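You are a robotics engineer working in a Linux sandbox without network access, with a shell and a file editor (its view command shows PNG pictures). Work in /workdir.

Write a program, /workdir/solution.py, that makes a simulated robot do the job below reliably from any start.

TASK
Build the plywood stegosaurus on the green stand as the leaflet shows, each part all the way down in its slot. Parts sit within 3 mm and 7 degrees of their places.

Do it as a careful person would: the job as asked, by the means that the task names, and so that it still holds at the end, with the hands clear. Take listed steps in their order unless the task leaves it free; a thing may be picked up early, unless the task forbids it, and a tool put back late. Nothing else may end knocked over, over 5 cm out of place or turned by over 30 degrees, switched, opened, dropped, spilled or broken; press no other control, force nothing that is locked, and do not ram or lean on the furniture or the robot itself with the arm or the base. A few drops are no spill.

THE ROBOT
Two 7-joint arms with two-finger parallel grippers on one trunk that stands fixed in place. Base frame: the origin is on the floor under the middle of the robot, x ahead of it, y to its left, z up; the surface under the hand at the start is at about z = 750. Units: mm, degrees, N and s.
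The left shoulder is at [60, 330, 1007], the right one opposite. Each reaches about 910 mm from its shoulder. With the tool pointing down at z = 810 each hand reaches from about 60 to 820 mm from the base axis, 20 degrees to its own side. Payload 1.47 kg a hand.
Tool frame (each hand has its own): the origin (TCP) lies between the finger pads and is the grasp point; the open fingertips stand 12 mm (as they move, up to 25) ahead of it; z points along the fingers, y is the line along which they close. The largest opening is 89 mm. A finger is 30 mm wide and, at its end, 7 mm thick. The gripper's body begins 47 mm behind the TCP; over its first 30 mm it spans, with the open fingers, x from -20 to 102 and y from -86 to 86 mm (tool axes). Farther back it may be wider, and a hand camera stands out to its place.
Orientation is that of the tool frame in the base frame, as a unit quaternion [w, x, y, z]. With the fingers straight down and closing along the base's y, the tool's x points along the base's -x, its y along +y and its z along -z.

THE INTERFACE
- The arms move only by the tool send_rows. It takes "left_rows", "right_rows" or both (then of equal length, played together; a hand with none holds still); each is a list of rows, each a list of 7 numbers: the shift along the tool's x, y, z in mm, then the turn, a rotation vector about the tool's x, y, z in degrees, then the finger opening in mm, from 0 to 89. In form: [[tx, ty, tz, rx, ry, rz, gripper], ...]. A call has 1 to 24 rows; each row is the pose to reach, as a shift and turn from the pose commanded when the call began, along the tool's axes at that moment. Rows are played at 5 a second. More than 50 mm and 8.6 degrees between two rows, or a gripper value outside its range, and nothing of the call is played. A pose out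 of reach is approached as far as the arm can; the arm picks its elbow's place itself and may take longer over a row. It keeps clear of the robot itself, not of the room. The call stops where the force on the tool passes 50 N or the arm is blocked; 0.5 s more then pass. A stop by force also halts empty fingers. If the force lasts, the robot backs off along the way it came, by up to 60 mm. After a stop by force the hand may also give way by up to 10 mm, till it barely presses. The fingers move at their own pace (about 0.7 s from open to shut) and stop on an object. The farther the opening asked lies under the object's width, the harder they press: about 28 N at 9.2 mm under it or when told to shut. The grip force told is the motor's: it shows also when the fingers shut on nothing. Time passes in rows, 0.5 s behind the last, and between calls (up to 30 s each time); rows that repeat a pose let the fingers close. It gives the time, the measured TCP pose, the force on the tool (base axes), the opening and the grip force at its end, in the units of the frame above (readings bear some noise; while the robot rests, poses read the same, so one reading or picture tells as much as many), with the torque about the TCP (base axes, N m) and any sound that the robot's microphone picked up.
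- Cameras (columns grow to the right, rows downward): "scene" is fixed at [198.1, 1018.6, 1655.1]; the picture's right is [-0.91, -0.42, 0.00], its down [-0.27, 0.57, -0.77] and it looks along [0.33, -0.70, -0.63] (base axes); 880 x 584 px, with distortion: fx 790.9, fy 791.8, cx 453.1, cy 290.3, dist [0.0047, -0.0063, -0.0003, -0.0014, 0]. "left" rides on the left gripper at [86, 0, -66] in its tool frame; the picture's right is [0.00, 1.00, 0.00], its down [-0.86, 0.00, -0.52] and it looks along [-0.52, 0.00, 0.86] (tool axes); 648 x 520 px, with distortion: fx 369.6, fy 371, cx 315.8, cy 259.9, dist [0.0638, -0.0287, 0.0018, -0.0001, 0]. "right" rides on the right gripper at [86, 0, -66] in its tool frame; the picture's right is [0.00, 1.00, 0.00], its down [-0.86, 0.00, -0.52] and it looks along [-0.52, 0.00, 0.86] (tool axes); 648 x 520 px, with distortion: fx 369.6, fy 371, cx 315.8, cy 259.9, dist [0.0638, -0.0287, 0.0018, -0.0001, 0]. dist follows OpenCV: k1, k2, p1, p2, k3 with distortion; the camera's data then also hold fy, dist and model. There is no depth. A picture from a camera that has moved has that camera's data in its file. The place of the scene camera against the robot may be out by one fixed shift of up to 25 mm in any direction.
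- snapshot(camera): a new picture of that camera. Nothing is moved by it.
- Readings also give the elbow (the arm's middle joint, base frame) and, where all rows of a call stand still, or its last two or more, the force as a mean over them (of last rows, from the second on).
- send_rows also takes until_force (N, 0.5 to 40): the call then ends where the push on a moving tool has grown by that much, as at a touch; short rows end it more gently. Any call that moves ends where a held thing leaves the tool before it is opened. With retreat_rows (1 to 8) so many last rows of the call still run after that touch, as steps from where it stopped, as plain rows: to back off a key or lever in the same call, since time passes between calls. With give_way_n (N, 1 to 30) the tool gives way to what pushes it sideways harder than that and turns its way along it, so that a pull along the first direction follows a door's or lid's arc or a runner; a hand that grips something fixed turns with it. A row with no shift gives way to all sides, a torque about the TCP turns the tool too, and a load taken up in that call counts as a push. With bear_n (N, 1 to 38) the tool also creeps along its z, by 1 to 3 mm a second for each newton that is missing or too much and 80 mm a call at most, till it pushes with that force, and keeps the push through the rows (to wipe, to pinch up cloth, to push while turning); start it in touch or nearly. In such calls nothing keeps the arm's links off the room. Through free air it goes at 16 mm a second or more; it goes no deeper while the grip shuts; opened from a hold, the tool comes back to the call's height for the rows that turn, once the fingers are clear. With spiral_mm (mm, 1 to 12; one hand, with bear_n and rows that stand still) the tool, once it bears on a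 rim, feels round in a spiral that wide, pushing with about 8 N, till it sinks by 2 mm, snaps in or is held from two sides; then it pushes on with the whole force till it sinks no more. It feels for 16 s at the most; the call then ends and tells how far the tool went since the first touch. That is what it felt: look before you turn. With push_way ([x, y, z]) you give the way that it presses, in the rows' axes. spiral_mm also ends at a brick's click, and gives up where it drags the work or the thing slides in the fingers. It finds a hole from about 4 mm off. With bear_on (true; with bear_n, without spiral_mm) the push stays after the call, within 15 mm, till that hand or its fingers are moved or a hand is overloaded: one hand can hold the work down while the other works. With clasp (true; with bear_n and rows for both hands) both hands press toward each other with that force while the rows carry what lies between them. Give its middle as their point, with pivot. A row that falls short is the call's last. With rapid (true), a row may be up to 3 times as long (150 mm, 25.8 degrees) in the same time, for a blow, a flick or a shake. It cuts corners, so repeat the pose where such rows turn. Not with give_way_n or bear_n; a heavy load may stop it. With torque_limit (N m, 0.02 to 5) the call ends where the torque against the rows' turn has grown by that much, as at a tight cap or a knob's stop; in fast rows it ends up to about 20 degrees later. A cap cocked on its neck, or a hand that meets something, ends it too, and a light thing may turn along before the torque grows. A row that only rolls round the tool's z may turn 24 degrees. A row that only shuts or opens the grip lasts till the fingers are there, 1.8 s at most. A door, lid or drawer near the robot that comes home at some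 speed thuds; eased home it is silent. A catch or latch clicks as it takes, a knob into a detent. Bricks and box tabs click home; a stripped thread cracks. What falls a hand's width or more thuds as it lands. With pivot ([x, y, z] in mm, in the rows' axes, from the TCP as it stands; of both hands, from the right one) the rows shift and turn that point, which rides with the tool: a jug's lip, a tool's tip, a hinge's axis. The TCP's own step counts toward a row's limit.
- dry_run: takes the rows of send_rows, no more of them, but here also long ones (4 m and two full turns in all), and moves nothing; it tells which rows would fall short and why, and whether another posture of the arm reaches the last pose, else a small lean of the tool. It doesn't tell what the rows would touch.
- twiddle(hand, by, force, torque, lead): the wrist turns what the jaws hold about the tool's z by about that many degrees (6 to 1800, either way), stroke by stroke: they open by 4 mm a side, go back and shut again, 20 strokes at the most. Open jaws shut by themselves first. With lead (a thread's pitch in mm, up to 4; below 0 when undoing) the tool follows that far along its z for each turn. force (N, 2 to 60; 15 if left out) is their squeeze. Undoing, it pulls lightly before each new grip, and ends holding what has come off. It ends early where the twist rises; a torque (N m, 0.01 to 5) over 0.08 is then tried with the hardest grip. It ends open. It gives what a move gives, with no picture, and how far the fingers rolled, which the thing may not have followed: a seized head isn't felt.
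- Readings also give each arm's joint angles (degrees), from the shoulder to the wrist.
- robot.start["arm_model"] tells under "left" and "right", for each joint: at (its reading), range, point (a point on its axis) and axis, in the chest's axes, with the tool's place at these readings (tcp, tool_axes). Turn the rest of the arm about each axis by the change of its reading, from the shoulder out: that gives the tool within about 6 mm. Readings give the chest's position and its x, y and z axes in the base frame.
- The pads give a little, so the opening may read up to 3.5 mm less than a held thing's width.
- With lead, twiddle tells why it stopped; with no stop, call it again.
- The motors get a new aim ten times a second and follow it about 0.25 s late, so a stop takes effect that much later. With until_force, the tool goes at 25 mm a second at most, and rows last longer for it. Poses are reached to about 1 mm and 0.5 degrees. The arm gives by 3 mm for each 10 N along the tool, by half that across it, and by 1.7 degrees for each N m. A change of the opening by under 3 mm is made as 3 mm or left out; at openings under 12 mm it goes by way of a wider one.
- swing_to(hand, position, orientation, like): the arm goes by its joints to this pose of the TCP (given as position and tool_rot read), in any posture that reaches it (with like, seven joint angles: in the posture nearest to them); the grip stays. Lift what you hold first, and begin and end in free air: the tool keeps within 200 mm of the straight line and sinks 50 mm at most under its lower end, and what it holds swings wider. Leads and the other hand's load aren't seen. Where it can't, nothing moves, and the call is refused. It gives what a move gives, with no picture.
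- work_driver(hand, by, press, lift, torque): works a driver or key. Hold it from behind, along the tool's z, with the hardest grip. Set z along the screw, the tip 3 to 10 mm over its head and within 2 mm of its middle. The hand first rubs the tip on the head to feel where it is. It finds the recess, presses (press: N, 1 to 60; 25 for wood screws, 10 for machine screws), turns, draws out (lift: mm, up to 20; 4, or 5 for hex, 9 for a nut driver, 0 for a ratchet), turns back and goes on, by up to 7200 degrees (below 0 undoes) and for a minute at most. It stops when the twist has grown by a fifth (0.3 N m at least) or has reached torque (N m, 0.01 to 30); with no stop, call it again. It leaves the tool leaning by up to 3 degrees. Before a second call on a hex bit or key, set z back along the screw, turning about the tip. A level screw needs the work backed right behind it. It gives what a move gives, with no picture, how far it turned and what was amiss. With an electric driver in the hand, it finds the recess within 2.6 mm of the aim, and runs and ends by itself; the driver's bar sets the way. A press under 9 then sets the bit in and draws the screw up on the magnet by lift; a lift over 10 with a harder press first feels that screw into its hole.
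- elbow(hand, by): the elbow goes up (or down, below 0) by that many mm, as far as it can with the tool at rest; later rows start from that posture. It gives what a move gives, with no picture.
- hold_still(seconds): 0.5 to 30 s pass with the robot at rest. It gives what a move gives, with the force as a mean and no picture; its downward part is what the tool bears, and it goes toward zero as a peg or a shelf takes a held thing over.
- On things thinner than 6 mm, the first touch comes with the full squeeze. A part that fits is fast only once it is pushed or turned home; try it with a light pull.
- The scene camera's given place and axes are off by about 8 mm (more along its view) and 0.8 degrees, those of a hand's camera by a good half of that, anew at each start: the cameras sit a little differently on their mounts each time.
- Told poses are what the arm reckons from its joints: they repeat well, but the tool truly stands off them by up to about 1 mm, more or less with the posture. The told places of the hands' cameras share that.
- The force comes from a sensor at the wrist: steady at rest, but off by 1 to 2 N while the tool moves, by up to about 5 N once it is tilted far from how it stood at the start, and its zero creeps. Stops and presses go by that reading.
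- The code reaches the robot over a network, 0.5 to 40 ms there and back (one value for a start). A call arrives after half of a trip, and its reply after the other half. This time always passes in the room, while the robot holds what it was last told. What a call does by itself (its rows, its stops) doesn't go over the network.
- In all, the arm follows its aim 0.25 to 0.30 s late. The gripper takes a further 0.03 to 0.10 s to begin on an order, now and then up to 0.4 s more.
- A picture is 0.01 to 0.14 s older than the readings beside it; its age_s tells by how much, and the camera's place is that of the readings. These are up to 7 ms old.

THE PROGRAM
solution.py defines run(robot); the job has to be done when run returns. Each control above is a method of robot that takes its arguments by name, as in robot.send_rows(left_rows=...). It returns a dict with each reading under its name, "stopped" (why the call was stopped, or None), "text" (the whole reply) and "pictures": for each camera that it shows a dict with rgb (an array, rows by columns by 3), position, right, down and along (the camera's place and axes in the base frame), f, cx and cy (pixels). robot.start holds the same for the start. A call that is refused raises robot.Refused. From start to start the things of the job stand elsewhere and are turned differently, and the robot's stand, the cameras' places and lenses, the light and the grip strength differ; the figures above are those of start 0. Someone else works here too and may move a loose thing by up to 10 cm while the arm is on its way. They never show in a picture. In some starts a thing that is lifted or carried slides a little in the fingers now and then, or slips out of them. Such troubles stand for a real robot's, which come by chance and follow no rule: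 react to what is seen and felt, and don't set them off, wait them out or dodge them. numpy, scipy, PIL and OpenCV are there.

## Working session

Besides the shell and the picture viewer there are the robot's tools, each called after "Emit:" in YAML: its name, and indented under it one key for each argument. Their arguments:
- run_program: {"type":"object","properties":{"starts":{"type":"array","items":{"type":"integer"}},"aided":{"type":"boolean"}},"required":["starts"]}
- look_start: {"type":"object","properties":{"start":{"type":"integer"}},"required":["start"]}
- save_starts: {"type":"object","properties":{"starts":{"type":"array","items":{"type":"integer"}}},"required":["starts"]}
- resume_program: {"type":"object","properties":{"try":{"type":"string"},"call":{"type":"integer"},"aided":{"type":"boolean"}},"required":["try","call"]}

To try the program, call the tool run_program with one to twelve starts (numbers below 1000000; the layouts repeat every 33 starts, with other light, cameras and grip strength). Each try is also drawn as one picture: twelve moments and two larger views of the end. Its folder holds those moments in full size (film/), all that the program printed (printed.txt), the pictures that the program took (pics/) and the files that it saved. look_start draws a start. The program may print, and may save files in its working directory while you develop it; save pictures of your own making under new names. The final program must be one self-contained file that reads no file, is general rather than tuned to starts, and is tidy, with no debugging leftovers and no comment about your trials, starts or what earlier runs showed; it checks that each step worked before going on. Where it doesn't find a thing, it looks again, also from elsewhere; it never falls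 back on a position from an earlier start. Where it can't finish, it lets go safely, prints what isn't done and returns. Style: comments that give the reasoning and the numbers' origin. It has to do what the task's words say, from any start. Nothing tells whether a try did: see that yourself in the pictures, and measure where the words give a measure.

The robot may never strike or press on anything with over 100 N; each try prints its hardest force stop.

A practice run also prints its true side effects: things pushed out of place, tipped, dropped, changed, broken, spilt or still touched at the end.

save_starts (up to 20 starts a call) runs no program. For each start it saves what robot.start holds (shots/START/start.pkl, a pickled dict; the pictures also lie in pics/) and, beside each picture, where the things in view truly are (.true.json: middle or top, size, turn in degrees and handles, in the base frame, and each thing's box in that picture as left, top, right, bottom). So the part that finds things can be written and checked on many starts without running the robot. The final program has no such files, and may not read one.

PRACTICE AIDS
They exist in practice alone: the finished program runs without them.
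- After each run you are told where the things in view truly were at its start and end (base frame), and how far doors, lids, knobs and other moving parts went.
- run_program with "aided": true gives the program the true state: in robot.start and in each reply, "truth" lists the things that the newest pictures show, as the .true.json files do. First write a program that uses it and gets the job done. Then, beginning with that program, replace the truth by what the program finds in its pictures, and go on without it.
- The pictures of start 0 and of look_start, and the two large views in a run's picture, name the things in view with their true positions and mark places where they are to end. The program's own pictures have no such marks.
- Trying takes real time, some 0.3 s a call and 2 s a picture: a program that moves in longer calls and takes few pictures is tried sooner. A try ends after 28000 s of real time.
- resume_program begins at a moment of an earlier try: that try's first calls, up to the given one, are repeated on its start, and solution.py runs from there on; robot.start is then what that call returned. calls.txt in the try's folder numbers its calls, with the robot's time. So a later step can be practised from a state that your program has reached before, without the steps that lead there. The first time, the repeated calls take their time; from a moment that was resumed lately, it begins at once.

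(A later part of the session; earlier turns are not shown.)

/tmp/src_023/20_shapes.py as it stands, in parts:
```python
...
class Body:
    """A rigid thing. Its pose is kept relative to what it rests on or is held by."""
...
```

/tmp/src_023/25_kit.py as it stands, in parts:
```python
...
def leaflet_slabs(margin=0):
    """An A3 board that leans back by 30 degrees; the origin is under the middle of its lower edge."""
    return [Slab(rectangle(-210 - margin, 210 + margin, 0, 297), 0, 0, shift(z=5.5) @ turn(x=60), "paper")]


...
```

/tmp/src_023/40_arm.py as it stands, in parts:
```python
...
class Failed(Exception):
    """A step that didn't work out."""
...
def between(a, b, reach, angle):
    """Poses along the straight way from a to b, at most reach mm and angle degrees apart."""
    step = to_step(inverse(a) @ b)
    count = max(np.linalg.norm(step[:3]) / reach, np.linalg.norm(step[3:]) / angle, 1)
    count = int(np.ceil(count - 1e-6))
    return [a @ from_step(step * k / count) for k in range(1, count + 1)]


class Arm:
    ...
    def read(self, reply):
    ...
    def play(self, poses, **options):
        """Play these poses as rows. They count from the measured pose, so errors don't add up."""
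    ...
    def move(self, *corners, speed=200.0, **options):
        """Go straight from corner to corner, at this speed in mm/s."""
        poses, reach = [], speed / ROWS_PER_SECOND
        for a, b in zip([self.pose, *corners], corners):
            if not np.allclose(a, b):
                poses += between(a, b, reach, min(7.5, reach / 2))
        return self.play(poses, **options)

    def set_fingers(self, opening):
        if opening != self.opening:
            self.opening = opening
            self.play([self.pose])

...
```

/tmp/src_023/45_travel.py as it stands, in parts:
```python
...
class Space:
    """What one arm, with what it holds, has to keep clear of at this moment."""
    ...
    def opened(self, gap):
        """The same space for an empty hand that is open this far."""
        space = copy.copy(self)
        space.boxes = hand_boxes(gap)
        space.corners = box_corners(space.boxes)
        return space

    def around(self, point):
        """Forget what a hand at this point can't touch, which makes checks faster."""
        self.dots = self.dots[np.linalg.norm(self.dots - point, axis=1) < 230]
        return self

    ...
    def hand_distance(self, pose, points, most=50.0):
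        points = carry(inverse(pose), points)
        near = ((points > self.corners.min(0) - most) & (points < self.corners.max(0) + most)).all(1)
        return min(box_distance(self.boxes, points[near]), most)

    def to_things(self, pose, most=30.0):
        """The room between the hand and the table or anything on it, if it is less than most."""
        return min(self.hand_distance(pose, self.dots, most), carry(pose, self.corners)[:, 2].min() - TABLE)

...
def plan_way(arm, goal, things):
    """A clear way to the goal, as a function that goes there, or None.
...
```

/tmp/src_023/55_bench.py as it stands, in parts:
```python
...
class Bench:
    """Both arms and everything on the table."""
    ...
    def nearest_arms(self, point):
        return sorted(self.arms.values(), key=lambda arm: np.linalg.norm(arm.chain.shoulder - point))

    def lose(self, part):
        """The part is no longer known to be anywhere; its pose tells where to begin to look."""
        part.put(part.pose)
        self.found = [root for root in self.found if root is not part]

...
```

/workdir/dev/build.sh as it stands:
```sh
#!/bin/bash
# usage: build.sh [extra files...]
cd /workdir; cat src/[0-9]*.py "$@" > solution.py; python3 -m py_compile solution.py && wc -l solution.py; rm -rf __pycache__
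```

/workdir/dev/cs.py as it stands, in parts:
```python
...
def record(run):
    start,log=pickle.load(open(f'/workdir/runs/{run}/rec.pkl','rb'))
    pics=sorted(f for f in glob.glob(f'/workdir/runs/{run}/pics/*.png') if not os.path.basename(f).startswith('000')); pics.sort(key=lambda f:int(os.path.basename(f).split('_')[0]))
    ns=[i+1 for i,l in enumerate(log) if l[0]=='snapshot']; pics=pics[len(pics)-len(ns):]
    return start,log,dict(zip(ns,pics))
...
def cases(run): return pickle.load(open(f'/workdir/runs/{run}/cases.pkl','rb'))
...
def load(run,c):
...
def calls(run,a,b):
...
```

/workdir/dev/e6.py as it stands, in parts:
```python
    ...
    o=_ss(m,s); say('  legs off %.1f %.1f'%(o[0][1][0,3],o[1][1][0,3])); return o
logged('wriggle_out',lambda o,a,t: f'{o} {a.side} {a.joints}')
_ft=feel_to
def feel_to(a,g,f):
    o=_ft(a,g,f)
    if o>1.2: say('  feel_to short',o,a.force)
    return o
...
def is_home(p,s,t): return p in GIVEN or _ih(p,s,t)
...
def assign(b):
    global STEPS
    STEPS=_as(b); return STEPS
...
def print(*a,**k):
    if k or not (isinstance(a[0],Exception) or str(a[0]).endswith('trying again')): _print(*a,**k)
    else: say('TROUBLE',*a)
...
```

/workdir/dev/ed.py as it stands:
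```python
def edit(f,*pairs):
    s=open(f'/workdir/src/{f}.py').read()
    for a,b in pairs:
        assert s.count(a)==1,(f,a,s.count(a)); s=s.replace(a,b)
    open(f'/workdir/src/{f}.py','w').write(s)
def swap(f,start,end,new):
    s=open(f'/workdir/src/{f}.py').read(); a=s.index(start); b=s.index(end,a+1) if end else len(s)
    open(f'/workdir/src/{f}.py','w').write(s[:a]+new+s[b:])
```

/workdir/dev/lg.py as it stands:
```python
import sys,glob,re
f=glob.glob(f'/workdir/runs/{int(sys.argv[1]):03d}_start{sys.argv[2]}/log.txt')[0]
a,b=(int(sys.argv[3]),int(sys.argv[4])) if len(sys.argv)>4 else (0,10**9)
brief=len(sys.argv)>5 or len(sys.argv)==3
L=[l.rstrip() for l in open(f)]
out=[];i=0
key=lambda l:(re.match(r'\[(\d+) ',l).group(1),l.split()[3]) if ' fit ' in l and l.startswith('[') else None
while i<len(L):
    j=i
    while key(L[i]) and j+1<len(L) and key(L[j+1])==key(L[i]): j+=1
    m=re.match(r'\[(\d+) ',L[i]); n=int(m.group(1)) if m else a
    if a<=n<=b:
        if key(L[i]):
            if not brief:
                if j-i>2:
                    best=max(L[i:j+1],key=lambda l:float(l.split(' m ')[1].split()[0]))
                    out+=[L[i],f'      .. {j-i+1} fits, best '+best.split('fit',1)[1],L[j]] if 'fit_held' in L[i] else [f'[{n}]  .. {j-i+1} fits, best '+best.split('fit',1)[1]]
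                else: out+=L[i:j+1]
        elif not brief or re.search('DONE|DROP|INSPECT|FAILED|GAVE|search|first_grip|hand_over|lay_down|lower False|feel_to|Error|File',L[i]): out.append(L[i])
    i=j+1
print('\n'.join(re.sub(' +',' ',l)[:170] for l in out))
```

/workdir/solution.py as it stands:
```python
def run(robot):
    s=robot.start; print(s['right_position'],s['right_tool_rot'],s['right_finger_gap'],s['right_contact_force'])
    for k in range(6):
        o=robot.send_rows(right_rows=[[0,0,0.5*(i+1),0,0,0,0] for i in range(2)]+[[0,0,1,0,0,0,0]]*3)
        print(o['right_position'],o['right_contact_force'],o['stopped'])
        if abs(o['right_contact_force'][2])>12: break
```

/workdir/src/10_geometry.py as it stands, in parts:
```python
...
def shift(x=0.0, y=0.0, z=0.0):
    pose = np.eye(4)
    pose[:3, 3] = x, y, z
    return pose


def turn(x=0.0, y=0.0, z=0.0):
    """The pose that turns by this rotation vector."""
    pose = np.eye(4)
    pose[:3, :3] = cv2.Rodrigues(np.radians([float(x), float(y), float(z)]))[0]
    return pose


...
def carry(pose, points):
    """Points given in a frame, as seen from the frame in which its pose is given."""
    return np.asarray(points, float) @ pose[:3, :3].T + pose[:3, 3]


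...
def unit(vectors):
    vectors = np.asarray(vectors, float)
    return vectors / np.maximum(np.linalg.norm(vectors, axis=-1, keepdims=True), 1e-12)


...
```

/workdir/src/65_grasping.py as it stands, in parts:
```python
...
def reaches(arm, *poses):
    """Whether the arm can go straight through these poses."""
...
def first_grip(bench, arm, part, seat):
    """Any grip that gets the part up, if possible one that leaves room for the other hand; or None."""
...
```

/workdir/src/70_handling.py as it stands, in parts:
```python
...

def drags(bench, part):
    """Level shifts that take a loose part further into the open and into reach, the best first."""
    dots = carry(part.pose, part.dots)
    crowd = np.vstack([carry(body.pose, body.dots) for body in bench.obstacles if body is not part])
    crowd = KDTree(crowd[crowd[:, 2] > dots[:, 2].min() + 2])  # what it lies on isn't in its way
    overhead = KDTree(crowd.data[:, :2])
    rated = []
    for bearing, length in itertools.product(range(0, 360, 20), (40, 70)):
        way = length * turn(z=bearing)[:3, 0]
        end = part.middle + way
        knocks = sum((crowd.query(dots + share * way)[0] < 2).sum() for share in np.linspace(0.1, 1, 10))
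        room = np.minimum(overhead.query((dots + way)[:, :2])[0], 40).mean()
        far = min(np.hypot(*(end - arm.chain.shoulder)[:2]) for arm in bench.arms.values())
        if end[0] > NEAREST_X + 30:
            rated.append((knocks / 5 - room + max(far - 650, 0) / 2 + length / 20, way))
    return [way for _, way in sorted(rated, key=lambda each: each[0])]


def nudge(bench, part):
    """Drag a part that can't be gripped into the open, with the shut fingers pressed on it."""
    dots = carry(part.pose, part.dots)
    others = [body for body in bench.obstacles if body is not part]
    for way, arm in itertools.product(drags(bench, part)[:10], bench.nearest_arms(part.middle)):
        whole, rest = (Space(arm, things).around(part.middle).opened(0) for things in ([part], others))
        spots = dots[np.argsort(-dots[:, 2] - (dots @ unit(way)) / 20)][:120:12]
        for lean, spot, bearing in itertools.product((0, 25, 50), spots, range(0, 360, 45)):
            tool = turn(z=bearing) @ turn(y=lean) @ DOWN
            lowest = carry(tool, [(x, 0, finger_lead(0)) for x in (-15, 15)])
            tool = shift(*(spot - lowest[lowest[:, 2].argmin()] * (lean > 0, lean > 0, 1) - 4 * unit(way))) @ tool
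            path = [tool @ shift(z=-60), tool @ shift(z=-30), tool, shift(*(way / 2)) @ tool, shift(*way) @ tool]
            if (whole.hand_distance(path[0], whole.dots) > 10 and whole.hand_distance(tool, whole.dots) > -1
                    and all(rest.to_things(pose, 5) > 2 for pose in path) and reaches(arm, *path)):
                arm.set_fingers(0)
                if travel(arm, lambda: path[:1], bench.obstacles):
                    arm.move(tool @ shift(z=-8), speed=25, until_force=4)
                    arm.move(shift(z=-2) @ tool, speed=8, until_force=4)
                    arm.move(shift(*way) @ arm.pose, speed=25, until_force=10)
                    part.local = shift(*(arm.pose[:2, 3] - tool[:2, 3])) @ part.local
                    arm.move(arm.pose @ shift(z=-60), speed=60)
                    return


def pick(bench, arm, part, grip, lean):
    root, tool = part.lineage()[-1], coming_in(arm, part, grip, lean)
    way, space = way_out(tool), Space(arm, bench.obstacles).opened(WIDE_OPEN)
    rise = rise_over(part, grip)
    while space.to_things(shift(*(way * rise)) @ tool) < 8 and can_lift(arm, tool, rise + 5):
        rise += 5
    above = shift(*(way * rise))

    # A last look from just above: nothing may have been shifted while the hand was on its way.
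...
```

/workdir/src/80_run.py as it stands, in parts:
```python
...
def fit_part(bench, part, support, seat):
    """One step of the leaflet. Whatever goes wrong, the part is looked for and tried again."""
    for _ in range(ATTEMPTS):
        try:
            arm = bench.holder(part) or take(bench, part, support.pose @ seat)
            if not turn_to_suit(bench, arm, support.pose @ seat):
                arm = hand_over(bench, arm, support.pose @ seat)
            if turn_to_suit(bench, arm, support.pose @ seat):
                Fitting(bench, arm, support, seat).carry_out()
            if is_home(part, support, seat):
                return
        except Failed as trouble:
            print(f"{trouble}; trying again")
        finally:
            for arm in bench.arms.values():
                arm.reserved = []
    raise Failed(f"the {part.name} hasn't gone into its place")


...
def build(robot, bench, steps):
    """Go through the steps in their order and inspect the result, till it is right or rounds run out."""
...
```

```bash
cd /workdir && export OMP_NUM_THREADS=1 && cat > dev/mkres.py <<'E'
"""mkres RUN:n ... : dev/e8.py, which restores the bench as it was at the last recorded case up to call n and goes on with the open step(s). STEPS=how many"""
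exec(open('/workdir/dev/cs.py').read())
import base64,zlib
D=[]
for arg in sys.argv[1:]:
    run,n=arg.split(':'); n=int(n); start,log,_=record(run); c=[c for c in cases(run) if c['n']<=n][-1]
    rep=[l[2] for l in log[:n] if not isinstance(l[2],str) and 'left_position' in l[2]][-1]
    D.append((np.r_[rep['left_position'],rep['right_position']],start,{k:c[k] for k in('bodies','found','leaflet','arms')})); print(run,n,c['who'],c['n'])
open('/workdir/dev/e8.py','w').write(f'''

import base64,zlib
SAVED=pickle.loads(zlib.decompress(base64.b64decode({base64.b64encode(zlib.compress(pickle.dumps(D)))!r})))
NSTEPS={os.environ.get("STEPS",1)}
def main(robot):
    global LOUD
    LOUD=True; now=robot.start
    _,start,c=min(SAVED,key=lambda d:np.abs(d[0]-np.r_[now['left_position'],now['right_position']]).max())
    robot.start=start; b=Bench(robot); robot.start=dict(start,**{{k:v for k,v in now.items() if k!='pictures'}})
    B=lambda i: None if i is None or i[0]=='other' else b.stand if i[0]=='stand' else b.racks[i[1]] if i[0]=='rack' else b.parts[i[1]] if i[0]=='part' else b.arms[i[1]].tool if i[0]=='tool' else 'view'
    steps=assign(b); b.leaflet=Body('leaflet',leaflet_slabs(c['leaflet'][1]),local=c['leaflet'][0])
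    for i,(p,local) in c['bodies'].items(): B(i).parent=B(p); B(i).local=local.copy()
    b.found=[B(i) for i in c['found']]
    for n,(pose,j,gap,held,mount) in c['arms'].items():
        a=b.arms[n]; a.read(now); a.held=B(held); a.mount.local=mount; a.opening=0 if a.held else WIDE_OPEN if a.gap>85 else a.gap
        if a.held: a.held.parent=a.tool
    todo=[s for s in steps if not is_home(*s)][{os.environ.get("FIRST",0)}:][:NSTEPS]
    build(robot,b,todo); print([(s[0].name,is_home(*s)) for s in todo])
''')
E
python3 dev/mkres.py 020_start9:466 020_start13:1299 020_start8:908; sed -i "s/^logged('wriggle_out'/logged('nudge'); logged('wriggle_out'/" dev/e6.py; dev/build.sh dev/harness.py dev/dump.py dev/e6.py dev/e8.py; for s in 9:466 13:1299 8:908; do python3 dev/lg.py 20 ${s%:*} 0 ${s#*:} b | grep -E "GAVE|DONE" | tail -2 | cut -c1-80; done; grep -c . runs/020_start9/calls.txt; sed -n '466p' runs/020_start9/calls.txt | cut -c1-100; python3 -c "
import pickle
for s,n in((9,466),(13,1299),(8,908)):
    l=pickle.load(open(f'runs/020_start{s}/rec.pkl','rb'))[1]; print(s,[x[0] for x in l[n-2:n]],sum(isinstance(x[2],str) for x in l[:n]), open(f'runs/020_start{s}/calls.txt').read().split('\n')[n-1][:60])"
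```

```text
020_start9 466 seek 466
020_start13 1299 seek 1299
020_start8 908 seek 908
2633 solution.py
[379 552s] DONE backbone [-0.25 -0.03 0.23 -0.22 0.07 -0.04] [423.52 117.44 816.
[420 604s] DONE long rib [-0.02 0.25 -0.13 -0.01 0.22 -0.33] [424.11 117.3 815.1
[1215 1727s] DONE narrow ring [ 0.12 -0.21 -0.14 0.13 -0.27 -0.2 ] [446.46 180.9
[1256 1780s] DONE spikes [-0.17 0.07 0.12 -0.02 -0.2 -0.34] [447.95 209.37 835.3
[622 880s] DONE short rib [-0.15 -0.15 0.97 0.03 -0.21 -0.01] [439.23 -17.95 822
[908 1330s] GAVE UP the short rib can't be got into its place
738
466 674.1 s snapshot
9 ['hold_still', 'snapshot'] 0 466 674.1 s snapshot
13 ['hold_still', 'snapshot'] 3 1299 1852.3 s snapshot
8 ['hold_still', 'snapshot'] 3 908 1349.5 s send_rows
```

Emit:
resume_program:
  try: "020_start9"
  call: 466

```text
start 9: the program ran to its end; ended at 1330 s after 405 calls; force stops 0; side effects: none; picture: runs/025_start9/film.png
truly, at the start (base frame, mm): model stand middle [510.0, 80.0, 760.0], turned 109.0 degrees; hind leg frame middle [698.0, 542.0, 815.0], turned 6.0 degrees; foreleg frame middle [707.0, 463.0, 808.0], turned 6.0 degrees; short rib middle [528.0, 404.0, 787.0], turned 6.0 degrees; small back plate middle [519.0, -172.0, 779.0], turned -107.0 degrees; small back plate middle [545.0, -263.0, 779.0], turned -107.0 degrees; plain rib middle [607.0, 533.0, 790.0], turned 6.0 degrees; long rib middle [703.0, 503.0, 796.0], turned 6.0 degrees; large back plate middle [497.0, -249.0, 784.0], turned -107.0 degrees; large back plate middle [615.0, -201.0, 784.0], turned -107.0 degrees; plain rib middle [711.0, 423.0, 790.0], turned 6.0 degrees; short rib middle [611.0, 493.0, 787.0], turned 6.0 degrees; small back plate middle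 [567.0, -186.0, 779.0], turned -107.0 degrees; small back plate middle [592.0, -277.0, 779.0], turned -107.0 degrees; wide bone ring middle [524.0, 444.0, 777.0], turned 6.0 degrees; wide bone ring middle [619.0, 413.0, 777.0], turned 6.0 degrees
truly, at the end (base frame, mm): model stand middle [423.0, 117.0, 760.0], turned -88.0 degrees; hind leg frame middle [420.0, 201.0, 817.0], turned 2.0 degrees; foreleg frame middle [426.0, 33.0, 810.0], turned 2.0 degrees; short rib middle [528.0, 404.0, 787.0], turned 6.0 degrees; small back plate middle [519.0, -172.0, 779.0], turned -107.0 degrees; small back plate middle [545.0, -263.0, 779.0], turned -107.0 degrees; plain rib middle [607.0, 533.0, 790.0], turned 6.0 degrees; long rib middle [423.0, 117.0, 853.0], turned 2.0 degrees; large back plate middle [497.0, -249.0, 784.0], turned -107.0 degrees; large back plate middle [615.0, -201.0, 784.0], turned -107.0 degrees; plain rib middle [424.0, 90.0, 853.0], turned 2.0 degrees; short rib middle [611.0, 493.0, 787.0], turned 6.0 degrees; small back plate middle [567.0, -186.0, 779.0], turned -107.0 degrees; small back plate middle [592.0, -277.0, 779.0], turned -107.0 degrees; wide bone ring middle [524.0, 444.0, 777.0], turned 6.0 degrees; wide bone ring middle [619.0, 413.0, 777.0], turned 6.0 degrees
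[('plain rib', np.True_)]
real 642 cpu 134
```

Emit:
resume_program:
  try: "020_start8"
  call: 905

```text
start 8: the program ran to its end; ended at 1475 s after 106 calls; force stops 0; side effects: none; picture: runs/026_start8/film.png
truly, at the start (base frame, mm): model stand middle [532.0, 19.0, 760.0], turned -105.0 degrees; hind leg frame middle [703.0, 485.0, 815.0], turned 5.0 degrees; foreleg frame middle [710.0, 405.0, 808.0], turned 5.0 degrees; short rib middle [531.0, 348.0, 787.0], turned 5.0 degrees; small back plate middle [587.0, -258.0, 779.0], turned -86.0 degrees; small back plate middle [642.0, -334.0, 779.0], turned -86.0 degrees; plain rib middle [611.0, 476.0, 790.0], turned 5.0 degrees; long rib middle [706.0, 445.0, 796.0], turned 5.0 degrees; large back plate middle [592.0, -337.0, 784.0], turned -86.0 degrees; large back plate middle [686.0, -250.0, 784.0], turned -86.0 degrees; plain rib middle [714.0, 365.0, 790.0], turned 5.0 degrees; short rib middle [615.0, 436.0, 787.0], turned 5.0 degrees; small back plate middle [637.0, -254.0, 779.0], turned -86.0 degrees; small back plate middle [692.0, -330.0, 779.0], turned -86.0 degrees; wide bone ring middle [527.0, 388.0, 777.0], turned 5.0 degrees; wide bone ring middle [622.0, 357.0, 777.0], turned 5.0 degrees
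truly, at the end (base frame, mm): model stand middle [438.0, 38.0, 760.0], turned -89.0 degrees; hind leg frame middle [436.0, 122.0, 817.0], turned 1.0 degrees; foreleg frame middle [440.0, -46.0, 810.0], turned 2.0 degrees; short rib middle [437.0, 94.0, 859.0], turned -179.0 degrees; small back plate middle [587.0, -258.0, 779.0], turned -86.0 degrees; small back plate middle [642.0, -334.0, 779.0], turned -86.0 degrees; plain rib middle [437.0, 66.0, 856.0], turned 1.0 degrees; long rib middle [438.0, 39.0, 853.0], turned 1.0 degrees; large back plate middle [592.0, -337.0, 784.0], turned -86.0 degrees; large back plate middle [686.0, -250.0, 784.0], turned -86.0 degrees; plain rib middle [584.0, 179.0, 752.0], turned -115.0 degrees; short rib middle [808.0, 315.0, 776.0], turned -179.0 degrees; small back plate middle [637.0, -254.0, 779.0], turned -86.0 degrees; small back plate middle [692.0, -330.0, 779.0], turned -86.0 degrees; wide bone ring middle [527.0, 388.0, 777.0], turned 5.0 degrees; wide bone ring middle [635.0, 358.0, 777.0], turned 5.0 degrees
[('short rib', np.True_)]
real 165 cpu 30
```

Emit:
resume_program:
  try: "020_start13"
  call: 1296

```text
start 13: the program ran to its end; ended at 2303 s after 293 calls; force stops 0; side effects: none; picture: runs/027_start13/film.png
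truly, at the start (base frame, mm): model stand middle [487.0, 70.0, 760.0], turned -173.0 degrees; hind leg frame middle [698.0, 473.0, 815.0], turned 1.0 degrees; foreleg frame middle [700.0, 393.0, 808.0], turned 1.0 degrees; short rib middle [517.0, 349.0, 787.0], turned 1.0 degrees; small back plate middle [592.0, -253.0, 779.0], turned -85.0 degrees; small back plate middle [648.0, -329.0, 779.0], turned -85.0 degrees; plain rib middle [606.0, 471.0, 790.0], turned 1.0 degrees; long rib middle [699.0, 433.0, 796.0], turned 1.0 degrees; large back plate middle [599.0, -333.0, 784.0], turned -85.0 degrees; large back plate middle [692.0, -245.0, 784.0], turned -85.0 degrees; plain rib middle [701.0, 353.0, 790.0], turned 1.0 degrees; short rib middle [607.0, 431.0, 787.0], turned 1.0 degrees; small back plate middle [642.0, -249.0, 779.0], turned -85.0 degrees; small back plate middle [698.0, -325.0, 779.0], turned -85.0 degrees; wide bone ring middle [516.0, 389.0, 777.0], turned 1.0 degrees; wide bone ring middle [609.0, 351.0, 777.0], turned 1.0 degrees
truly, at the end (base frame, mm): model stand middle [437.0, 38.0, 760.0], turned -94.0 degrees; hind leg frame middle [443.0, 121.0, 817.0], turned -4.0 degrees; foreleg frame middle [432.0, -46.0, 810.0], turned -4.0 degrees; short rib middle [689.0, 235.0, 757.0], turned -97.0 degrees; small back plate middle [592.0, -253.0, 779.0], turned -85.0 degrees; small back plate middle [648.0, -329.0, 779.0], turned -85.0 degrees; plain rib middle [716.0, 425.0, 769.0], turned 169.0 degrees; long rib middle [437.0, 37.0, 853.0], turned 176.0 degrees; large back plate middle [599.0, -333.0, 784.0], turned -85.0 degrees; large back plate middle [692.0, -245.0, 784.0], turned -85.0 degrees; plain rib middle [436.0, 9.0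, 853.0], turned -4.0 degrees; short rib middle [718.0, 210.0, 757.0], turned -132.0 degrees; small back plate middle [642.0, -249.0, 779.0], turned -85.0 degrees; small back plate middle [698.0, -325.0, 779.0], turned -85.0 degrees; wide bone ring middle [445.0, 153.0, 849.0], turned -6.0 degrees; wide bone ring middle [430.0, -76.0, 829.0], turned -4.0 degrees
[('spikes', np.True_)]
real 367 cpu 74
```

```bash
cd /workdir
for r in 025_start9 026_start8 027_start13; do echo "== $r"; grep -E "TROUBLE|PECK|NOTHOME|dip|nudge|wriggle|hand_over|lay_down|search |first_grip.*z|direct_grip.*z|Error|DONE" runs/$r/log.txt | grep -v "fit search\|FAILED" | sed 's/  */ /g; s/cpu.*//; s/; trying again//; s/ [0-9]*s\]/]/; s/search \([a-z ]*\)\[.*\] n/search \1 n/' | cut -c1-100 | head -34; done
```

```text
== 025_start9
[24] search plain rib  n [-0. 0. -1.] mid [417.26 68.28 772.77] 
[32] nudge 
[32] TROUBLE there was no way to grip the plain rib
[57] search plain rib  n [ 0.01 -0. 1. ] mid [412.25 68.11 772.75] 
[65] nudge 
[65] TROUBLE there was no way to grip the plain rib
[90] search plain rib  n [ 0.01 -0. 1. ] mid [400.97 67.97 772.75] 
[98] nudge 
[98] TROUBLE there was no way to grip the plain rib
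[123] search plain rib  n [0.01 0. 1. ] mid [400.41 67.02 772.8 ] 
[131] nudge 
[131] TROUBLE there was no way to grip the plain rib
[131] TROUBLE the plain rib hasn't gone into its place
[172] search plain rib  n [-0. -0. -1.] mid [399.44 65.57 772.54] 
[180] nudge 
[180] TROUBLE there was no way to grip the plain rib
[205] search plain rib  n [0.01 0. 1. ] mid [398.62 64.78 772.62] 
[213] nudge 
[213] TROUBLE there was no way to grip the plain rib
[238] search plain rib  n [-0. -0. -1.] mid [396.66 63.08 772.58] 
[246] nudge 
[246] TROUBLE there was no way to grip the plain rib
[271] search plain rib  n [-0. -0. -1.] mid [395.59 62.64 772.57] 
[279] nudge 
[279] TROUBLE there was no way to grip the plain rib
[279] TROUBLE the plain rib hasn't gone into its place
[320] search plain rib  n [-0. -0. -1.] mid [385.82 61.41 772.54] 
[320] first_grip left [ 1.9 -5.3 49.42] z[0.5 0.87 0. ] x[-0.87 0.5 -0. ] w31 lean 0 
[358] hand_over right 5.1 
[386] DONE plain rib [-0.1 0.24 0.72 -0.03 -0.13 0.14] [424.09 89.64 820.26 0.02 -0.08 2.03]
== 026_start8
[23] search short rib  n [-0.04 0.4 -0.92] mid [587.77 332.31 764.35] 
[23] first_grip left [-3.58 2.2 28.4 ] z[0. 1. 0.] x[-0.87 -0. 0.5 ] w67 lean 0 
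[60] hand_over right 5.2 
[88] DONE short rib [ 0.09 -0.03 0.78 -0.14 -0.17 0.03] [437.34 94.23 829.9 -0.01 -0.29 1.42]
== 027_start13
[22] search spikes  n [-0.01 0. 1. ] mid [468.04 231.97 752.49] 
[30] nudge 
[30] TROUBLE there was no way to grip the spikes
[55] search spikes  n [ 0. 0. -1.] mid [471.32 231.66 752.53] 
[63] nudge 
[63] TROUBLE there was no way to grip the spikes
[88] search spikes  n [ 0. -0. -1.] mid [473.56 231.2 752.52] 
[96] nudge 
[96] TROUBLE there was no way to grip the spikes
[121] search spikes  n [-0. 0. 1.] mid [476.02 230.87 752.49] 
[129] nudge 
[129] TROUBLE there was no way to grip the spikes
[129] TROUBLE the spikes hasn't gone into its place
[170] search spikes  n [-0. -0. 1.] mid [477.15 230.83 752.42] 
[178] nudge 
[178] TROUBLE there was no way to grip the spikes
[203] search spikes  n [-0. -0. -1.] mid [459.83 242.47 752.46] 
[203] first_grip left [-0. -5.3 10.2] z[-0. 0.87 0.5 ] x[-0. -0.5 0.87] w22 lean 0 
[244] hand_over right 4.8 
[260] dip -0.2
[271] DONE spikes [-0.13 0.12 0.06 0.21 -0.1 0.04] [450.39 235.4 836.85 0.12 0.08 -3.96]
[276] wriggle_out False right [ 63.8 31.6 4.6 80.7 -46.7 62. 91.8] 
```

```bash
cd /workdir && cat > /tmp/t.py <<'E'
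exec(open('/workdir/dev/cs.py').read())
calls('025_start9',28,32); calls('025_start9',95,98); print(); calls('027_start13',26,30); calls('027_start13',60,63);calls('027_start13',272,280)
E
python3 /tmp/t.py | cut -c1-150
```

```text
28 send_ l 4  [337.5, 81.1, 840.7] 0.0 [0.1, 0.1, -0.5] 
29 send_ l 11 4 [378.3, 82.9, 808.0] 0.0 [0.3, 0.1, -0.8] 
30 send_ l 6 4 [382.7, 81.4, 802.0] 0.0 [-0.7, 0.7, 2.5] 
31 send_ l 14 10 [313.6, 81.8, 801.0] 0.0 [0.3, 0.0, -0.8] 
32 send_ l 5  [267.5, 81.5, 839.8] 0.0 [0.2, 0.0, -0.9] 
95 send_ l 11 4 [375.4, 73.2, 810.8] 0.0 [0.3, -0.2, -0.6] 
96 send_ l 7 4 [380.7, 73.2, 803.2] 0.0 [-0.1, 0.2, 2.1] 
97 send_ l 14 10 [327.0, 28.1, 802.9] 0.0 [0.8, -0.2, -0.9] 
98 send_ l 5  [301.7, 28.7, 856.8] 0.0 [0.3, -0.1, -0.8] 

26 send_ l 4  [532.1, 250.9, 820.6] 0.0 [-0.4, -0.6, -0.6] 
27 send_ l 11 4 [504.1, 222.3, 787.7] 0.0 [-0.1, -0.4, -0.6] 
28 send_ l 6 4 [499.5, 219.6, 781.5] 0.0 [-0.3, -0.5, 0.1] STOP in row 6 (left hand): the force on the too
29 send_ l 14 10 [569.5, 218.9, 781.6] 0.0 [-0.3, -0.4, -0.5] 
30 send_ l 5  [602.0, 252.2, 819.9] 0.0 [-0.3, -0.5, -0.4] 
60 send_ l 11 4 [506.6, 222.2, 789.0] 0.0 [-0.1, -0.4, -0.6] 
61 send_ l 7 4 [503.9, 219.4, 781.8] 0.0 [-0.6, -0.6, -0.1] STOP in row 7 (left hand): the force on the too
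62 send_ l 14 10 [574.0, 219.6, 781.6] 0.0 [-0.4, -0.3, -0.9] 
63 send_ l 5  [606.6, 252.1, 819.6] 0.0 [-0.3, -0.5, -0.8] 
272 swing l 0  [556.5, 182.9, 1026.5] 88.7 [0.9, 0.1, -0.4] 
273 send_ l 1  [557.1, 184.6, 1026.9] 88.7 [0.8, -0.3, -0.1] 
275 snap left
276 send_ r 3  [435.0, 236.7, 981.8] 14.1 [-0.4, -0.4, -0.2] 
277 swing l 0  [329.6, 495.3, 1040.3] 88.7 [0.7, -0.3, -0.1] 
278 send_ l 1  [330.5, 494.6, 1040.2] 88.7 [0.9, -0.4, 0.1] 
279 swing r 0  [329.3, -495.2, 1039.4] 14.1 [-0.4, -0.7, 0.4] 
280 send_ r 1  [330.7, -494.2, 1040.5] 14.1 [-0.7, -0.4, 0.7] 
```

```bash
cd /workdir && cat > /tmp/e.py <<'E'
exec(open('/workdir/dev/ed.py').read())
edit('70_handling',('''                    arm.move(shift(*way) @ arm.pose, speed=25, until_force=10)
''','''                    press = {"bear_n": 6, "push_way": (-UP @ tool[:3, :3]).tolist()}
                    arm.play([arm.pose] * 4 + between(arm.pose, shift(*way) @ arm.pose, 4, 1), **press)
'''))
E
python3 /tmp/e.py; dev/build.sh dev/harness.py dev/dump.py dev/e6.py dev/e8.py; cat > dev/sum.sh <<'E'
#!/bin/bash
# sum.sh DIR... : troubles and recoveries
for r in "$@"; do echo "== $(basename $r)"; grep -E "${PAT:-TROUBLE|PECK|NOTHOME|dip|nudge|wriggle|hand_over|lay_down|search |first_grip.*z|Error|DROP}" $r/log.txt | grep -v "fit search\|FAILED\|dip -\?0" | sed 's/  */ /g; s/cpu.*//; s/; trying again//; s/ [0-9]*s\]/]/; s/search \([a-z ]*\)\[.*\] n/search \1n/; s/\(first_grip [a-z]*\).* w/\1 w/; s/ lean 0//; s/\.[0-9]*\([] ]\)/\1/g; s/TROUBLE the/!/' | cut -c1-90 | head -${N:-40} | tr '\n' ';'; echo; done
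E
chmod +x dev/sum.sh
```

```text
2634 solution.py
```

Emit:
resume_program:
  try: "020_start9"
  call: 466

```text
start 9: the program ran to its end; ended at 1149 s after 288 calls; force stops 0; side effects: none; picture: runs/028_start9/film.png
truly, at the start (base frame, mm): model stand middle [510.0, 80.0, 760.0], turned 109.0 degrees; hind leg frame middle [698.0, 542.0, 815.0], turned 6.0 degrees; foreleg frame middle [707.0, 463.0, 808.0], turned 6.0 degrees; short rib middle [528.0, 404.0, 787.0], turned 6.0 degrees; small back plate middle [519.0, -172.0, 779.0], turned -107.0 degrees; small back plate middle [545.0, -263.0, 779.0], turned -107.0 degrees; plain rib middle [607.0, 533.0, 790.0], turned 6.0 degrees; long rib middle [703.0, 503.0, 796.0], turned 6.0 degrees; large back plate middle [497.0, -249.0, 784.0], turned -107.0 degrees; large back plate middle [615.0, -201.0, 784.0], turned -107.0 degrees; plain rib middle [711.0, 423.0, 790.0], turned 6.0 degrees; short rib middle [611.0, 493.0, 787.0], turned 6.0 degrees; small back plate middle [567.0, -186.0, 779.0], turned -107.0 degrees; small back plate middle [592.0, -277.0, 779.0], turned -107.0 degrees; wide bone ring middle [524.0, 444.0, 777.0], turned 6.0 degrees; wide bone ring middle [619.0, 413.0, 777.0], turned 6.0 degrees
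truly, at the end (base frame, mm): model stand middle [423.0, 117.0, 760.0], turned -88.0 degrees; hind leg frame middle [420.0, 201.0, 817.0], turned 2.0 degrees; foreleg frame middle [427.0, 33.0, 810.0], turned 2.0 degrees; short rib middle [528.0, 404.0, 787.0], turned 6.0 degrees; small back plate middle [519.0, -172.0, 779.0], turned -107.0 degrees; small back plate middle [545.0, -263.0, 779.0], turned -107.0 degrees; plain rib middle [607.0, 533.0, 790.0], turned 6.0 degrees; long rib middle [424.0, 117.0, 853.0], turned 3.0 degrees; large back plate middle [497.0, -249.0, 784.0], turned -107.0 degrees; large back plate middle [615.0, -201.0, 784.0], turned -107.0 degrees; plain rib middle [425.0, 89.0, 853.0], turned 2.0 degrees; short rib middle [611.0, 493.0, 787.0], turned 6.0 degrees; small back plate middle [567.0, -186.0, 779.0], turned -107.0 degrees; small back plate middle [592.0, -277.0, 779.0], turned -107.0 degrees; wide bone ring middle [524.0, 444.0, 777.0], turned 6.0 degrees; wide bone ring middle [619.0, 413.0, 777.0], turned 6.0 degrees
[('plain rib', np.True_)]
real 427 cpu 90
```

```bash
cd /workdir && dev/sum.sh runs/028*; python3 -c "
exec(open('/workdir/dev/cs.py').read())
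calls('028_start9',29,33); print(record('028_start9')[1][30][2]['text'][:300])" | cut -c1-300
```

```text
== 028_start9
[24] search plain rib n [ 0 -0 1] mid [417 68 772] ;[32] nudge ;[32] !re was no way to grip the plain rib;[57] search plain rib n [ 0 -0 1 ] mid [414 70 772] ;[65] nudge ;[65] !re was no way to grip the plain rib;[90] search plain rib n [ 0 -0 1] mid [409 68 772] ;[98] nudge ;[98] !re was no way to grip the plain rib;[101] wriggle_out True left [ 0 -43 1 141 -59 73 120] ;[127] search plain rib n [ 0 -0 1 ] mid [399 69 772] ;[135] nudge ;[135] !re was no way to grip the plain rib;[135] ! plain rib hasn't gone into its place;[176] search plain rib n [-0 -0 -1 ] mid [399 67 772] ;[184] nudge ;[184] !re was no way to grip the plain rib;[209] search plain rib n [-0 -0 0] mid [359 58 766] ;[209] first_grip left w65 ;[244] hand_over right 5 ;
29 send_ l 11 4 [378.0, 82.7, 807.9] 0.0 [0.3, 0.3, -0.8] 
30 send_ l 6 4 [384.0, 81.4, 802.0] 0.0 [-0.8, 0.6, 1.9] 
31 send_ l 22  [316.5, 80.4, 777.1] 0.0 [4.3, 0.5, 5.4] 
32 send_ l 5  [268.1, 81.7, 812.9] 0.0 [0.5, 0.0, -0.8] 
33 send_ l 4  [268.4, 81.3, 972.9] 0.0 [0.4, -0.1, -0.4] 
t: 732.8
left_position: [316.5, 80.4, 777.1]
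left_tool_rot: [0.001, 0.904, 0.001, 0.427]
left_contact_force: [4.3, 0.5, 5.4]
left_wrist_torque: [0.0, -0.2, -0.03]
left_finger_gap: 0.0
left_gripper_force: 22.7
left_joint angles: [51.8, 4.8, 11.6, 158.8, -102.5, 45.9, 158.9]
left_elbow: [97.9, 264.1, 
```

```bash
cd /workdir && export OMP_NUM_THREADS=1 && cat > /tmp/e.py <<'E'
exec(open('/workdir/dev/ed.py').read())
swap('70_handling','def nudge(','def pick(','''def nudge(bench, part):
    """Push a part that can't be gripped into the open, with the shut fingers against its rim."""
    dots, others = carry(part.pose, part.dots), [body for body in bench.obstacles if body is not part]
    level = dots[:, 2].min() + 1.2
    for way, arm in itertools.product(pushes_out(bench, part)[:16], bench.nearest_arms(part.middle)):
        whole, rest = (Space(arm, things).around(part.middle).opened(0) for things in ([part], others))
        along, across = ((dots - dots.mean(0)) @ axis for axis in (unit(way), np.cross(UP, unit(way))))
        lanes = [np.flatnonzero(np.abs(across - off) < 3) for off in (0, 8, -8, 16, -16, 24, -24)]
        spots = [dots[lane[along[lane].argmin()]] for lane in lanes if len(lane)]
        for spot, lean, bearing, back in itertools.product(spots, (0, 25, 50), range(0, 360, 45), (10, 18)):
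            tool = turn(z=bearing) @ turn(y=lean) @ DOWN
            corners = carry(tool, whole.corners)
            tip = corners[corners[:, 2] < corners[:, 2].min() + 0.1].mean(0)
            tool = shift(*(np.r_[spot[:2], max(spot[2] - 4, level)] - back * unit(way) - tip)) @ tool
            path = [tool @ shift(z=-70), tool @ shift(z=-30), tool, shift(*(way / 2)) @ tool, shift(*way) @ tool]
            if (all(whole.hand_distance(pose, whole.dots) > 1.5 for pose in path[:3])
                    and all(rest.to_things(shift(z=1.5) @ pose, 5) > 2 for pose in path) and reaches(arm, *path)):
                arm.set_fingers(0)
                if travel(arm, lambda: path[:1], bench.obstacles):
                    feel_to(arm, tool, (4,))
                    arm.move(shift(*way) @ arm.pose, speed=25, until_force=10)
                    part.local = shift(*(arm.pose[:2, 3] - tool[:2, 3])) @ part.local
                    arm.move(arm.pose @ shift(z=-70), speed=60)
                    return


''')
edit('70_handling',('def drags(','def pushes_out('),('range(0, 360, 20), (40, 70))','range(0, 360, 20), (45, 75))'))
E
python3 /tmp/e.py; cat > /tmp/t.py <<'E'
exec(open('/workdir/dev/cs.py').read())
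for st in (9,13,8):
    c,local=pickle.load(open(f'/tmp/nudge{st}.pkl','rb')); b,views,A=load(f'020_start{st}',c); part=A['part']; b.lose(part); part.local=local; b.found.append(part)
    t=time.time()
    def travel(arm,goals,things):
        import sys; f=sys._getframe(1).f_locals; print('  ->',arm.side,f['way'],f['lean'],f['bearing'],f['spot'],f['back'],bool(plan_way(arm,goals()[0],things)),'%.1fs'%(time.time()-t)); raise Failed()
    for a in b.arms.values(): a.opening=0; a.gap=0
    try: nudge(b,part); print('  none %.1fs'%(time.time()-t))
    except Failed: pass
E
python3 /tmp/t.py;  dev/build.sh dev/harness.py dev/dump.py dev/e6.py dev/e8.py
```

```text
  none 14.8s
  -> left [70.48 25.65  0.  ] 50 135 [438.51 222.42 755.  ] 18 False 0.3s
  -> left [-57.45  48.21   0.  ] 50 135 [880.1  295.29 807.36] 10 True 0.6s
2635 solution.py
```

Emit:
resume_program:
  try: "020_start9"
  call: 466

```text
start 9: the program ran to its end; ended at 1891 s after 561 calls; force stops 0; side effects: none; picture: runs/029_start9/film.png
truly, at the start (base frame, mm): model stand middle [510.0, 80.0, 760.0], turned 109.0 degrees; hind leg frame middle [698.0, 542.0, 815.0], turned 6.0 degrees; foreleg frame middle [707.0, 463.0, 808.0], turned 6.0 degrees; short rib middle [528.0, 404.0, 787.0], turned 6.0 degrees; small back plate middle [519.0, -172.0, 779.0], turned -107.0 degrees; small back plate middle [545.0, -263.0, 779.0], turned -107.0 degrees; plain rib middle [607.0, 533.0, 790.0], turned 6.0 degrees; long rib middle [703.0, 503.0, 796.0], turned 6.0 degrees; large back plate middle [497.0, -249.0, 784.0], turned -107.0 degrees; large back plate middle [615.0, -201.0, 784.0], turned -107.0 degrees; plain rib middle [711.0, 423.0, 790.0], turned 6.0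 degrees; short rib middle [611.0, 493.0, 787.0], turned 6.0 degrees; small back plate middle [567.0, -186.0, 779.0], turned -107.0 degrees; small back plate middle [592.0, -277.0, 779.0], turned -107.0 degrees; wide bone ring middle [524.0, 444.0, 777.0], turned 6.0 degrees; wide bone ring middle [619.0, 413.0, 777.0], turned 6.0 degrees
truly, at the end (base frame, mm): model stand middle [423.0, 117.0, 760.0], turned -88.0 degrees; hind leg frame middle [420.0, 201.0, 817.0], turned 2.0 degrees; foreleg frame middle [427.0, 33.0, 810.0], turned 3.0 degrees; short rib middle [528.0, 404.0, 787.0], turned 6.0 degrees; small back plate middle [519.0, -172.0, 779.0], turned -107.0 degrees; small back plate middle [545.0, -263.0, 779.0], turned -107.0 degrees; plain rib middle [607.0, 533.0, 790.0], turned 6.0 degrees; long rib middle [423.0, 117.0, 853.0], turned 3.0 degrees; large back plate middle [497.0, -249.0, 784.0], turned -107.0 degrees; large back plate middle [615.0, -201.0, 784.0], turned -107.0 degrees; plain rib middle [417.0, 68.0, 772.0], turned -178.0 degrees; short rib middle [611.0, 493.0, 787.0], turned 6.0 degrees; small back plate middle [567.0, -186.0, 779.0], turned -107.0 degrees; small back plate middle [592.0, -277.0, 779.0], turned -107.0 degrees; wide bone ring middle [524.0, 444.0, 777.0], turned 6.0 degrees; wide bone ring middle [619.0, 413.0, 777.0], turned 6.0 degrees
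[('plain rib', False)]
real 1205 cpu 566
```

```bash
cd /workdir && dev/sum.sh runs/029*
```

```text
== 029_start9
[24] search plain rib n [ 0 -0 1] mid [417 68 772] ;[24] nudge ;[24] !re was no way to grip the plain rib;[48] search plain rib n [ 0 0 -1] mid [417 68 772 ] ;[48] nudge ;[48] !re was no way to grip the plain rib;[72] search plain rib n [-0 -0 1] mid [417 68 772] ;[72] nudge ;[72] !re was no way to grip the plain rib;[96] search plain rib n [-0 -0 1] mid [417 68 772 ] ;[96] nudge ;[96] !re was no way to grip the plain rib;[96] ! plain rib hasn't gone into its place;[136] search plain rib n [-0 -0 1] mid [417 68 772] ;[136] nudge ;[136] !re was no way to grip the plain rib;[160] search plain rib n [-0 -0 1] mid [417 68 772 ] ;[160] nudge ;[160] !re was no way to grip the plain rib;[184] search plain rib n [-0 -0 1] mid [417 68 772] ;[184] nudge ;[184] !re was no way to grip the plain rib;[208] search plain rib n [ 0 0 -1] mid [417 68 772 ] ;[208] nudge ;[208] !re was no way to grip the plain rib;[208] ! plain rib hasn't gone into its place;[248] search plain rib n [ 0 0 -1] mid [417 68 772] ;[248] nudge ;[248] !re was no way to grip the plain rib;[272] search plain rib n [-0 -0 1] mid [417 68 772] ;[272] nudge ;[272] !re was no way to grip the plain rib;[296] search plain rib n [-0 -0 1] mid [417 68 772] ;[296] nudge ;[296] !re was no way to grip the plain rib;[320] search plain rib n [-0 -0 1] mid [417 68 772] ;[320] nudge ;[320] !re was no way to grip the plain rib;[320] ! plain rib hasn't gone into its place;[360] search plain rib n [ 0 0 -1] mid [417 68 772] ;
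```

```bash
cd /workdir && export OMP_NUM_THREADS=1 && cat > /tmp/e.py <<'E'
exec(open('/workdir/dev/ed.py').read())
swap('70_handling','def pushes_out(','def pick(','''def ways_into_the_open(bench, part):
    """Level directions in which 50 mm take a loose part into the open and into reach; best first."""
    dots = carry(part.pose, part.dots)
    crowd = np.vstack([carry(body.pose, body.dots) for body in bench.obstacles if body is not part])
    crowd = crowd[crowd[:, 2] > dots[:, 2].min() + 2]  # what it lies on isn't in its way
    nearest, overhead, rated = KDTree(crowd).query, KDTree(crowd[:, :2]).query, []
    for way in (turn(z=bearing)[:3, 0] for bearing in range(0, 360, 20)):
        end = part.middle + 50 * way
        knocks = sum((nearest(dots + mm * way)[0] < 2).sum() for mm in range(5, 51, 5))
        room = np.minimum(overhead((dots + 50 * way)[:, :2])[0], 40).mean()
        far = min(np.hypot(*(end - arm.chain.shoulder)[:2]) for arm in bench.arms.values())
        if end[0] > NEAREST_X + 30:
            rated.append((knocks / 5 - room + max(far - 650, 0) / 2, way))
    return [way for _, way in sorted(rated, key=lambda each: each[0])]


def pokes(bench, arm, part, way):
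    """Pairs of poses between which the shut fingertips would push on the part's rim, 1 mm off the ground."""
    dots, others = carry(part.pose, part.dots), [body for body in bench.obstacles if body is not part]
    own, rest = (Space(arm, things).around(part.middle).opened(0) for things in ([part], others))
    along, across = ((dots - dots.mean(0)) @ axis for axis in (way, np.cross(UP, way)))
    lanes = (np.flatnonzero(np.abs(across - off) < 3) for off in (0, 10, -10, 20, -20))
    spots = [dots[lane[along[lane].argmin()]] for lane in lanes if len(lane)]
    for spot, lean, bearing, back in itertools.product(spots, (0, 30, 50, 62), range(0, 360, 45), (5, 10, 18)):
        tool = turn(z=bearing) @ turn(y=lean) @ DOWN
        corners = carry(tool, own.corners)
        tip = corners[corners[:, 2] < corners[:, 2].min() + 0.1].mean(0)
        tool = shift(*(np.r_[spot[:2], max(spot[2] - 4, dots[:, 2].min() + 1.2)] - back * way - tip)) @ tool

        def clear(pose):
            return rest.to_things(shift(z=1.5) @ pose, 5) > 2

        coming = [tool @ shift(z=-mm) for mm in (0, 30, 70)]
        if all(own.hand_distance(pose, own.dots) > 1.5 and clear(pose) for pose in coming):
            going = list(itertools.takewhile(clear, (shift(*(mm * way)) @ tool for mm in range(5, back + 55, 5))))
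            if 5 * len(going) > back + 15 and reaches(arm, coming[-1], tool, going[-1]):
                yield tool, going[-1]


def nudge(bench, part):
    """Push a part that can't be gripped to where it may be. A fingertip on top would only slide."""
    plans = ((arm, *poke) for way in ways_into_the_open(bench, part)[:9] for arm in bench.nearest_arms(part.middle)
             for poke in itertools.islice(pokes(bench, arm, part, way), 2))
    for arm, first, last in itertools.islice(plans, 6):
        arm.set_fingers(0)
        if travel(arm, lambda: [first @ shift(z=-70)], bench.obstacles):
            feel_to(arm, first, (4,))
            arm.move(last, speed=25, until_force=10)
            part.local = shift(*(arm.pose[:2, 3] - first[:2, 3])) @ part.local
            arm.move(first, first @ shift(z=-70), speed=60)
            return


''')
E
python3 /tmp/e.py; cat > /tmp/t.py <<'E'
exec(open('/workdir/dev/cs.py').read())
for st in (9,13,8):
    c,local=pickle.load(open(f'/tmp/nudge{st}.pkl','rb')); b,views,A=load(f'020_start{st}',c); part=A['part']; b.lose(part); part.local=local; b.found.append(part)
    t=time.time(); print(st)
    def travel(arm,goals,things):
        import sys; f=sys._getframe(1).f_locals; print('  ->',arm.side,f['first'][:3,3].round(),f['first'][:3,2],(f['last']-f['first'])[:2,3].round(),bool(plan_way(arm,goals()[0],things)),'%.1fs'%(time.time()-t))
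    for a in b.arms.values(): a.opening=0; a.gap=0
    nudge(b,part)
E
python3 /tmp/t.py | head -22
```

```text
9
  -> left [370.  71. 799.] [ 0.77 -0.   -0.64] [35.  0.] True 4.4s
  -> left [362.  71. 799.] [ 0.77 -0.   -0.64] [40.  0.] True 4.5s
  -> right [370.  71. 799.] [ 0.77 -0.   -0.64] [35.  0.] False 4.7s
  -> right [362.  71. 799.] [ 0.77 -0.   -0.64] [40.  0.] False 4.8s
  -> left [371.  57. 799.] [ 0.77 -0.   -0.64] [33. 12.] True 6.1s
  -> left [363.  54. 799.] [ 0.77 -0.   -0.64] [42. 15.] True 6.2s
13
  -> left [417. 220. 776.] [-0.   -0.88 -0.47] [42. 15.] True 0.2s
  -> left [409. 217. 776.] [-0.   -0.88 -0.47] [52. 19.] True 0.3s
  -> right [407. 207. 776.] [ 0.88 -0.   -0.47] [28. 10.] False 0.5s
  -> right [402. 205. 776.] [ 0.88 -0.   -0.47] [33. 12.] False 0.6s
  -> left [414. 210. 776.] [-0.   -0.88 -0.47] [46. 39.] True 0.8s
  -> left [463. 214. 776.] [-0.62 -0.62 -0.47] [42. 35.] True 1.0s
8
  -> left [894. 317. 811.] [ 0.62 -0.62 -0.47] [-66. -24.] True 1.5s
  -> left [850. 311. 832.] [ 0.54 -0.54 -0.64] [-56. -21.] True 1.7s
  -> left [837. 285. 832.] [ 0.54 -0.54 -0.64] [12. 69.] True 2.5s
  -> left [833. 288. 830.] [ 0.62 -0.62 -0.47] [12. 69.] True 2.6s
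  -> left [819. 287. 795.] [ 0.54 -0.54 -0.64] [35. 61.] True 3.1s
  -> left [815. 291. 792.] [ 0.62 -0.62 -0.47] [35. 61.] True 3.2s
```

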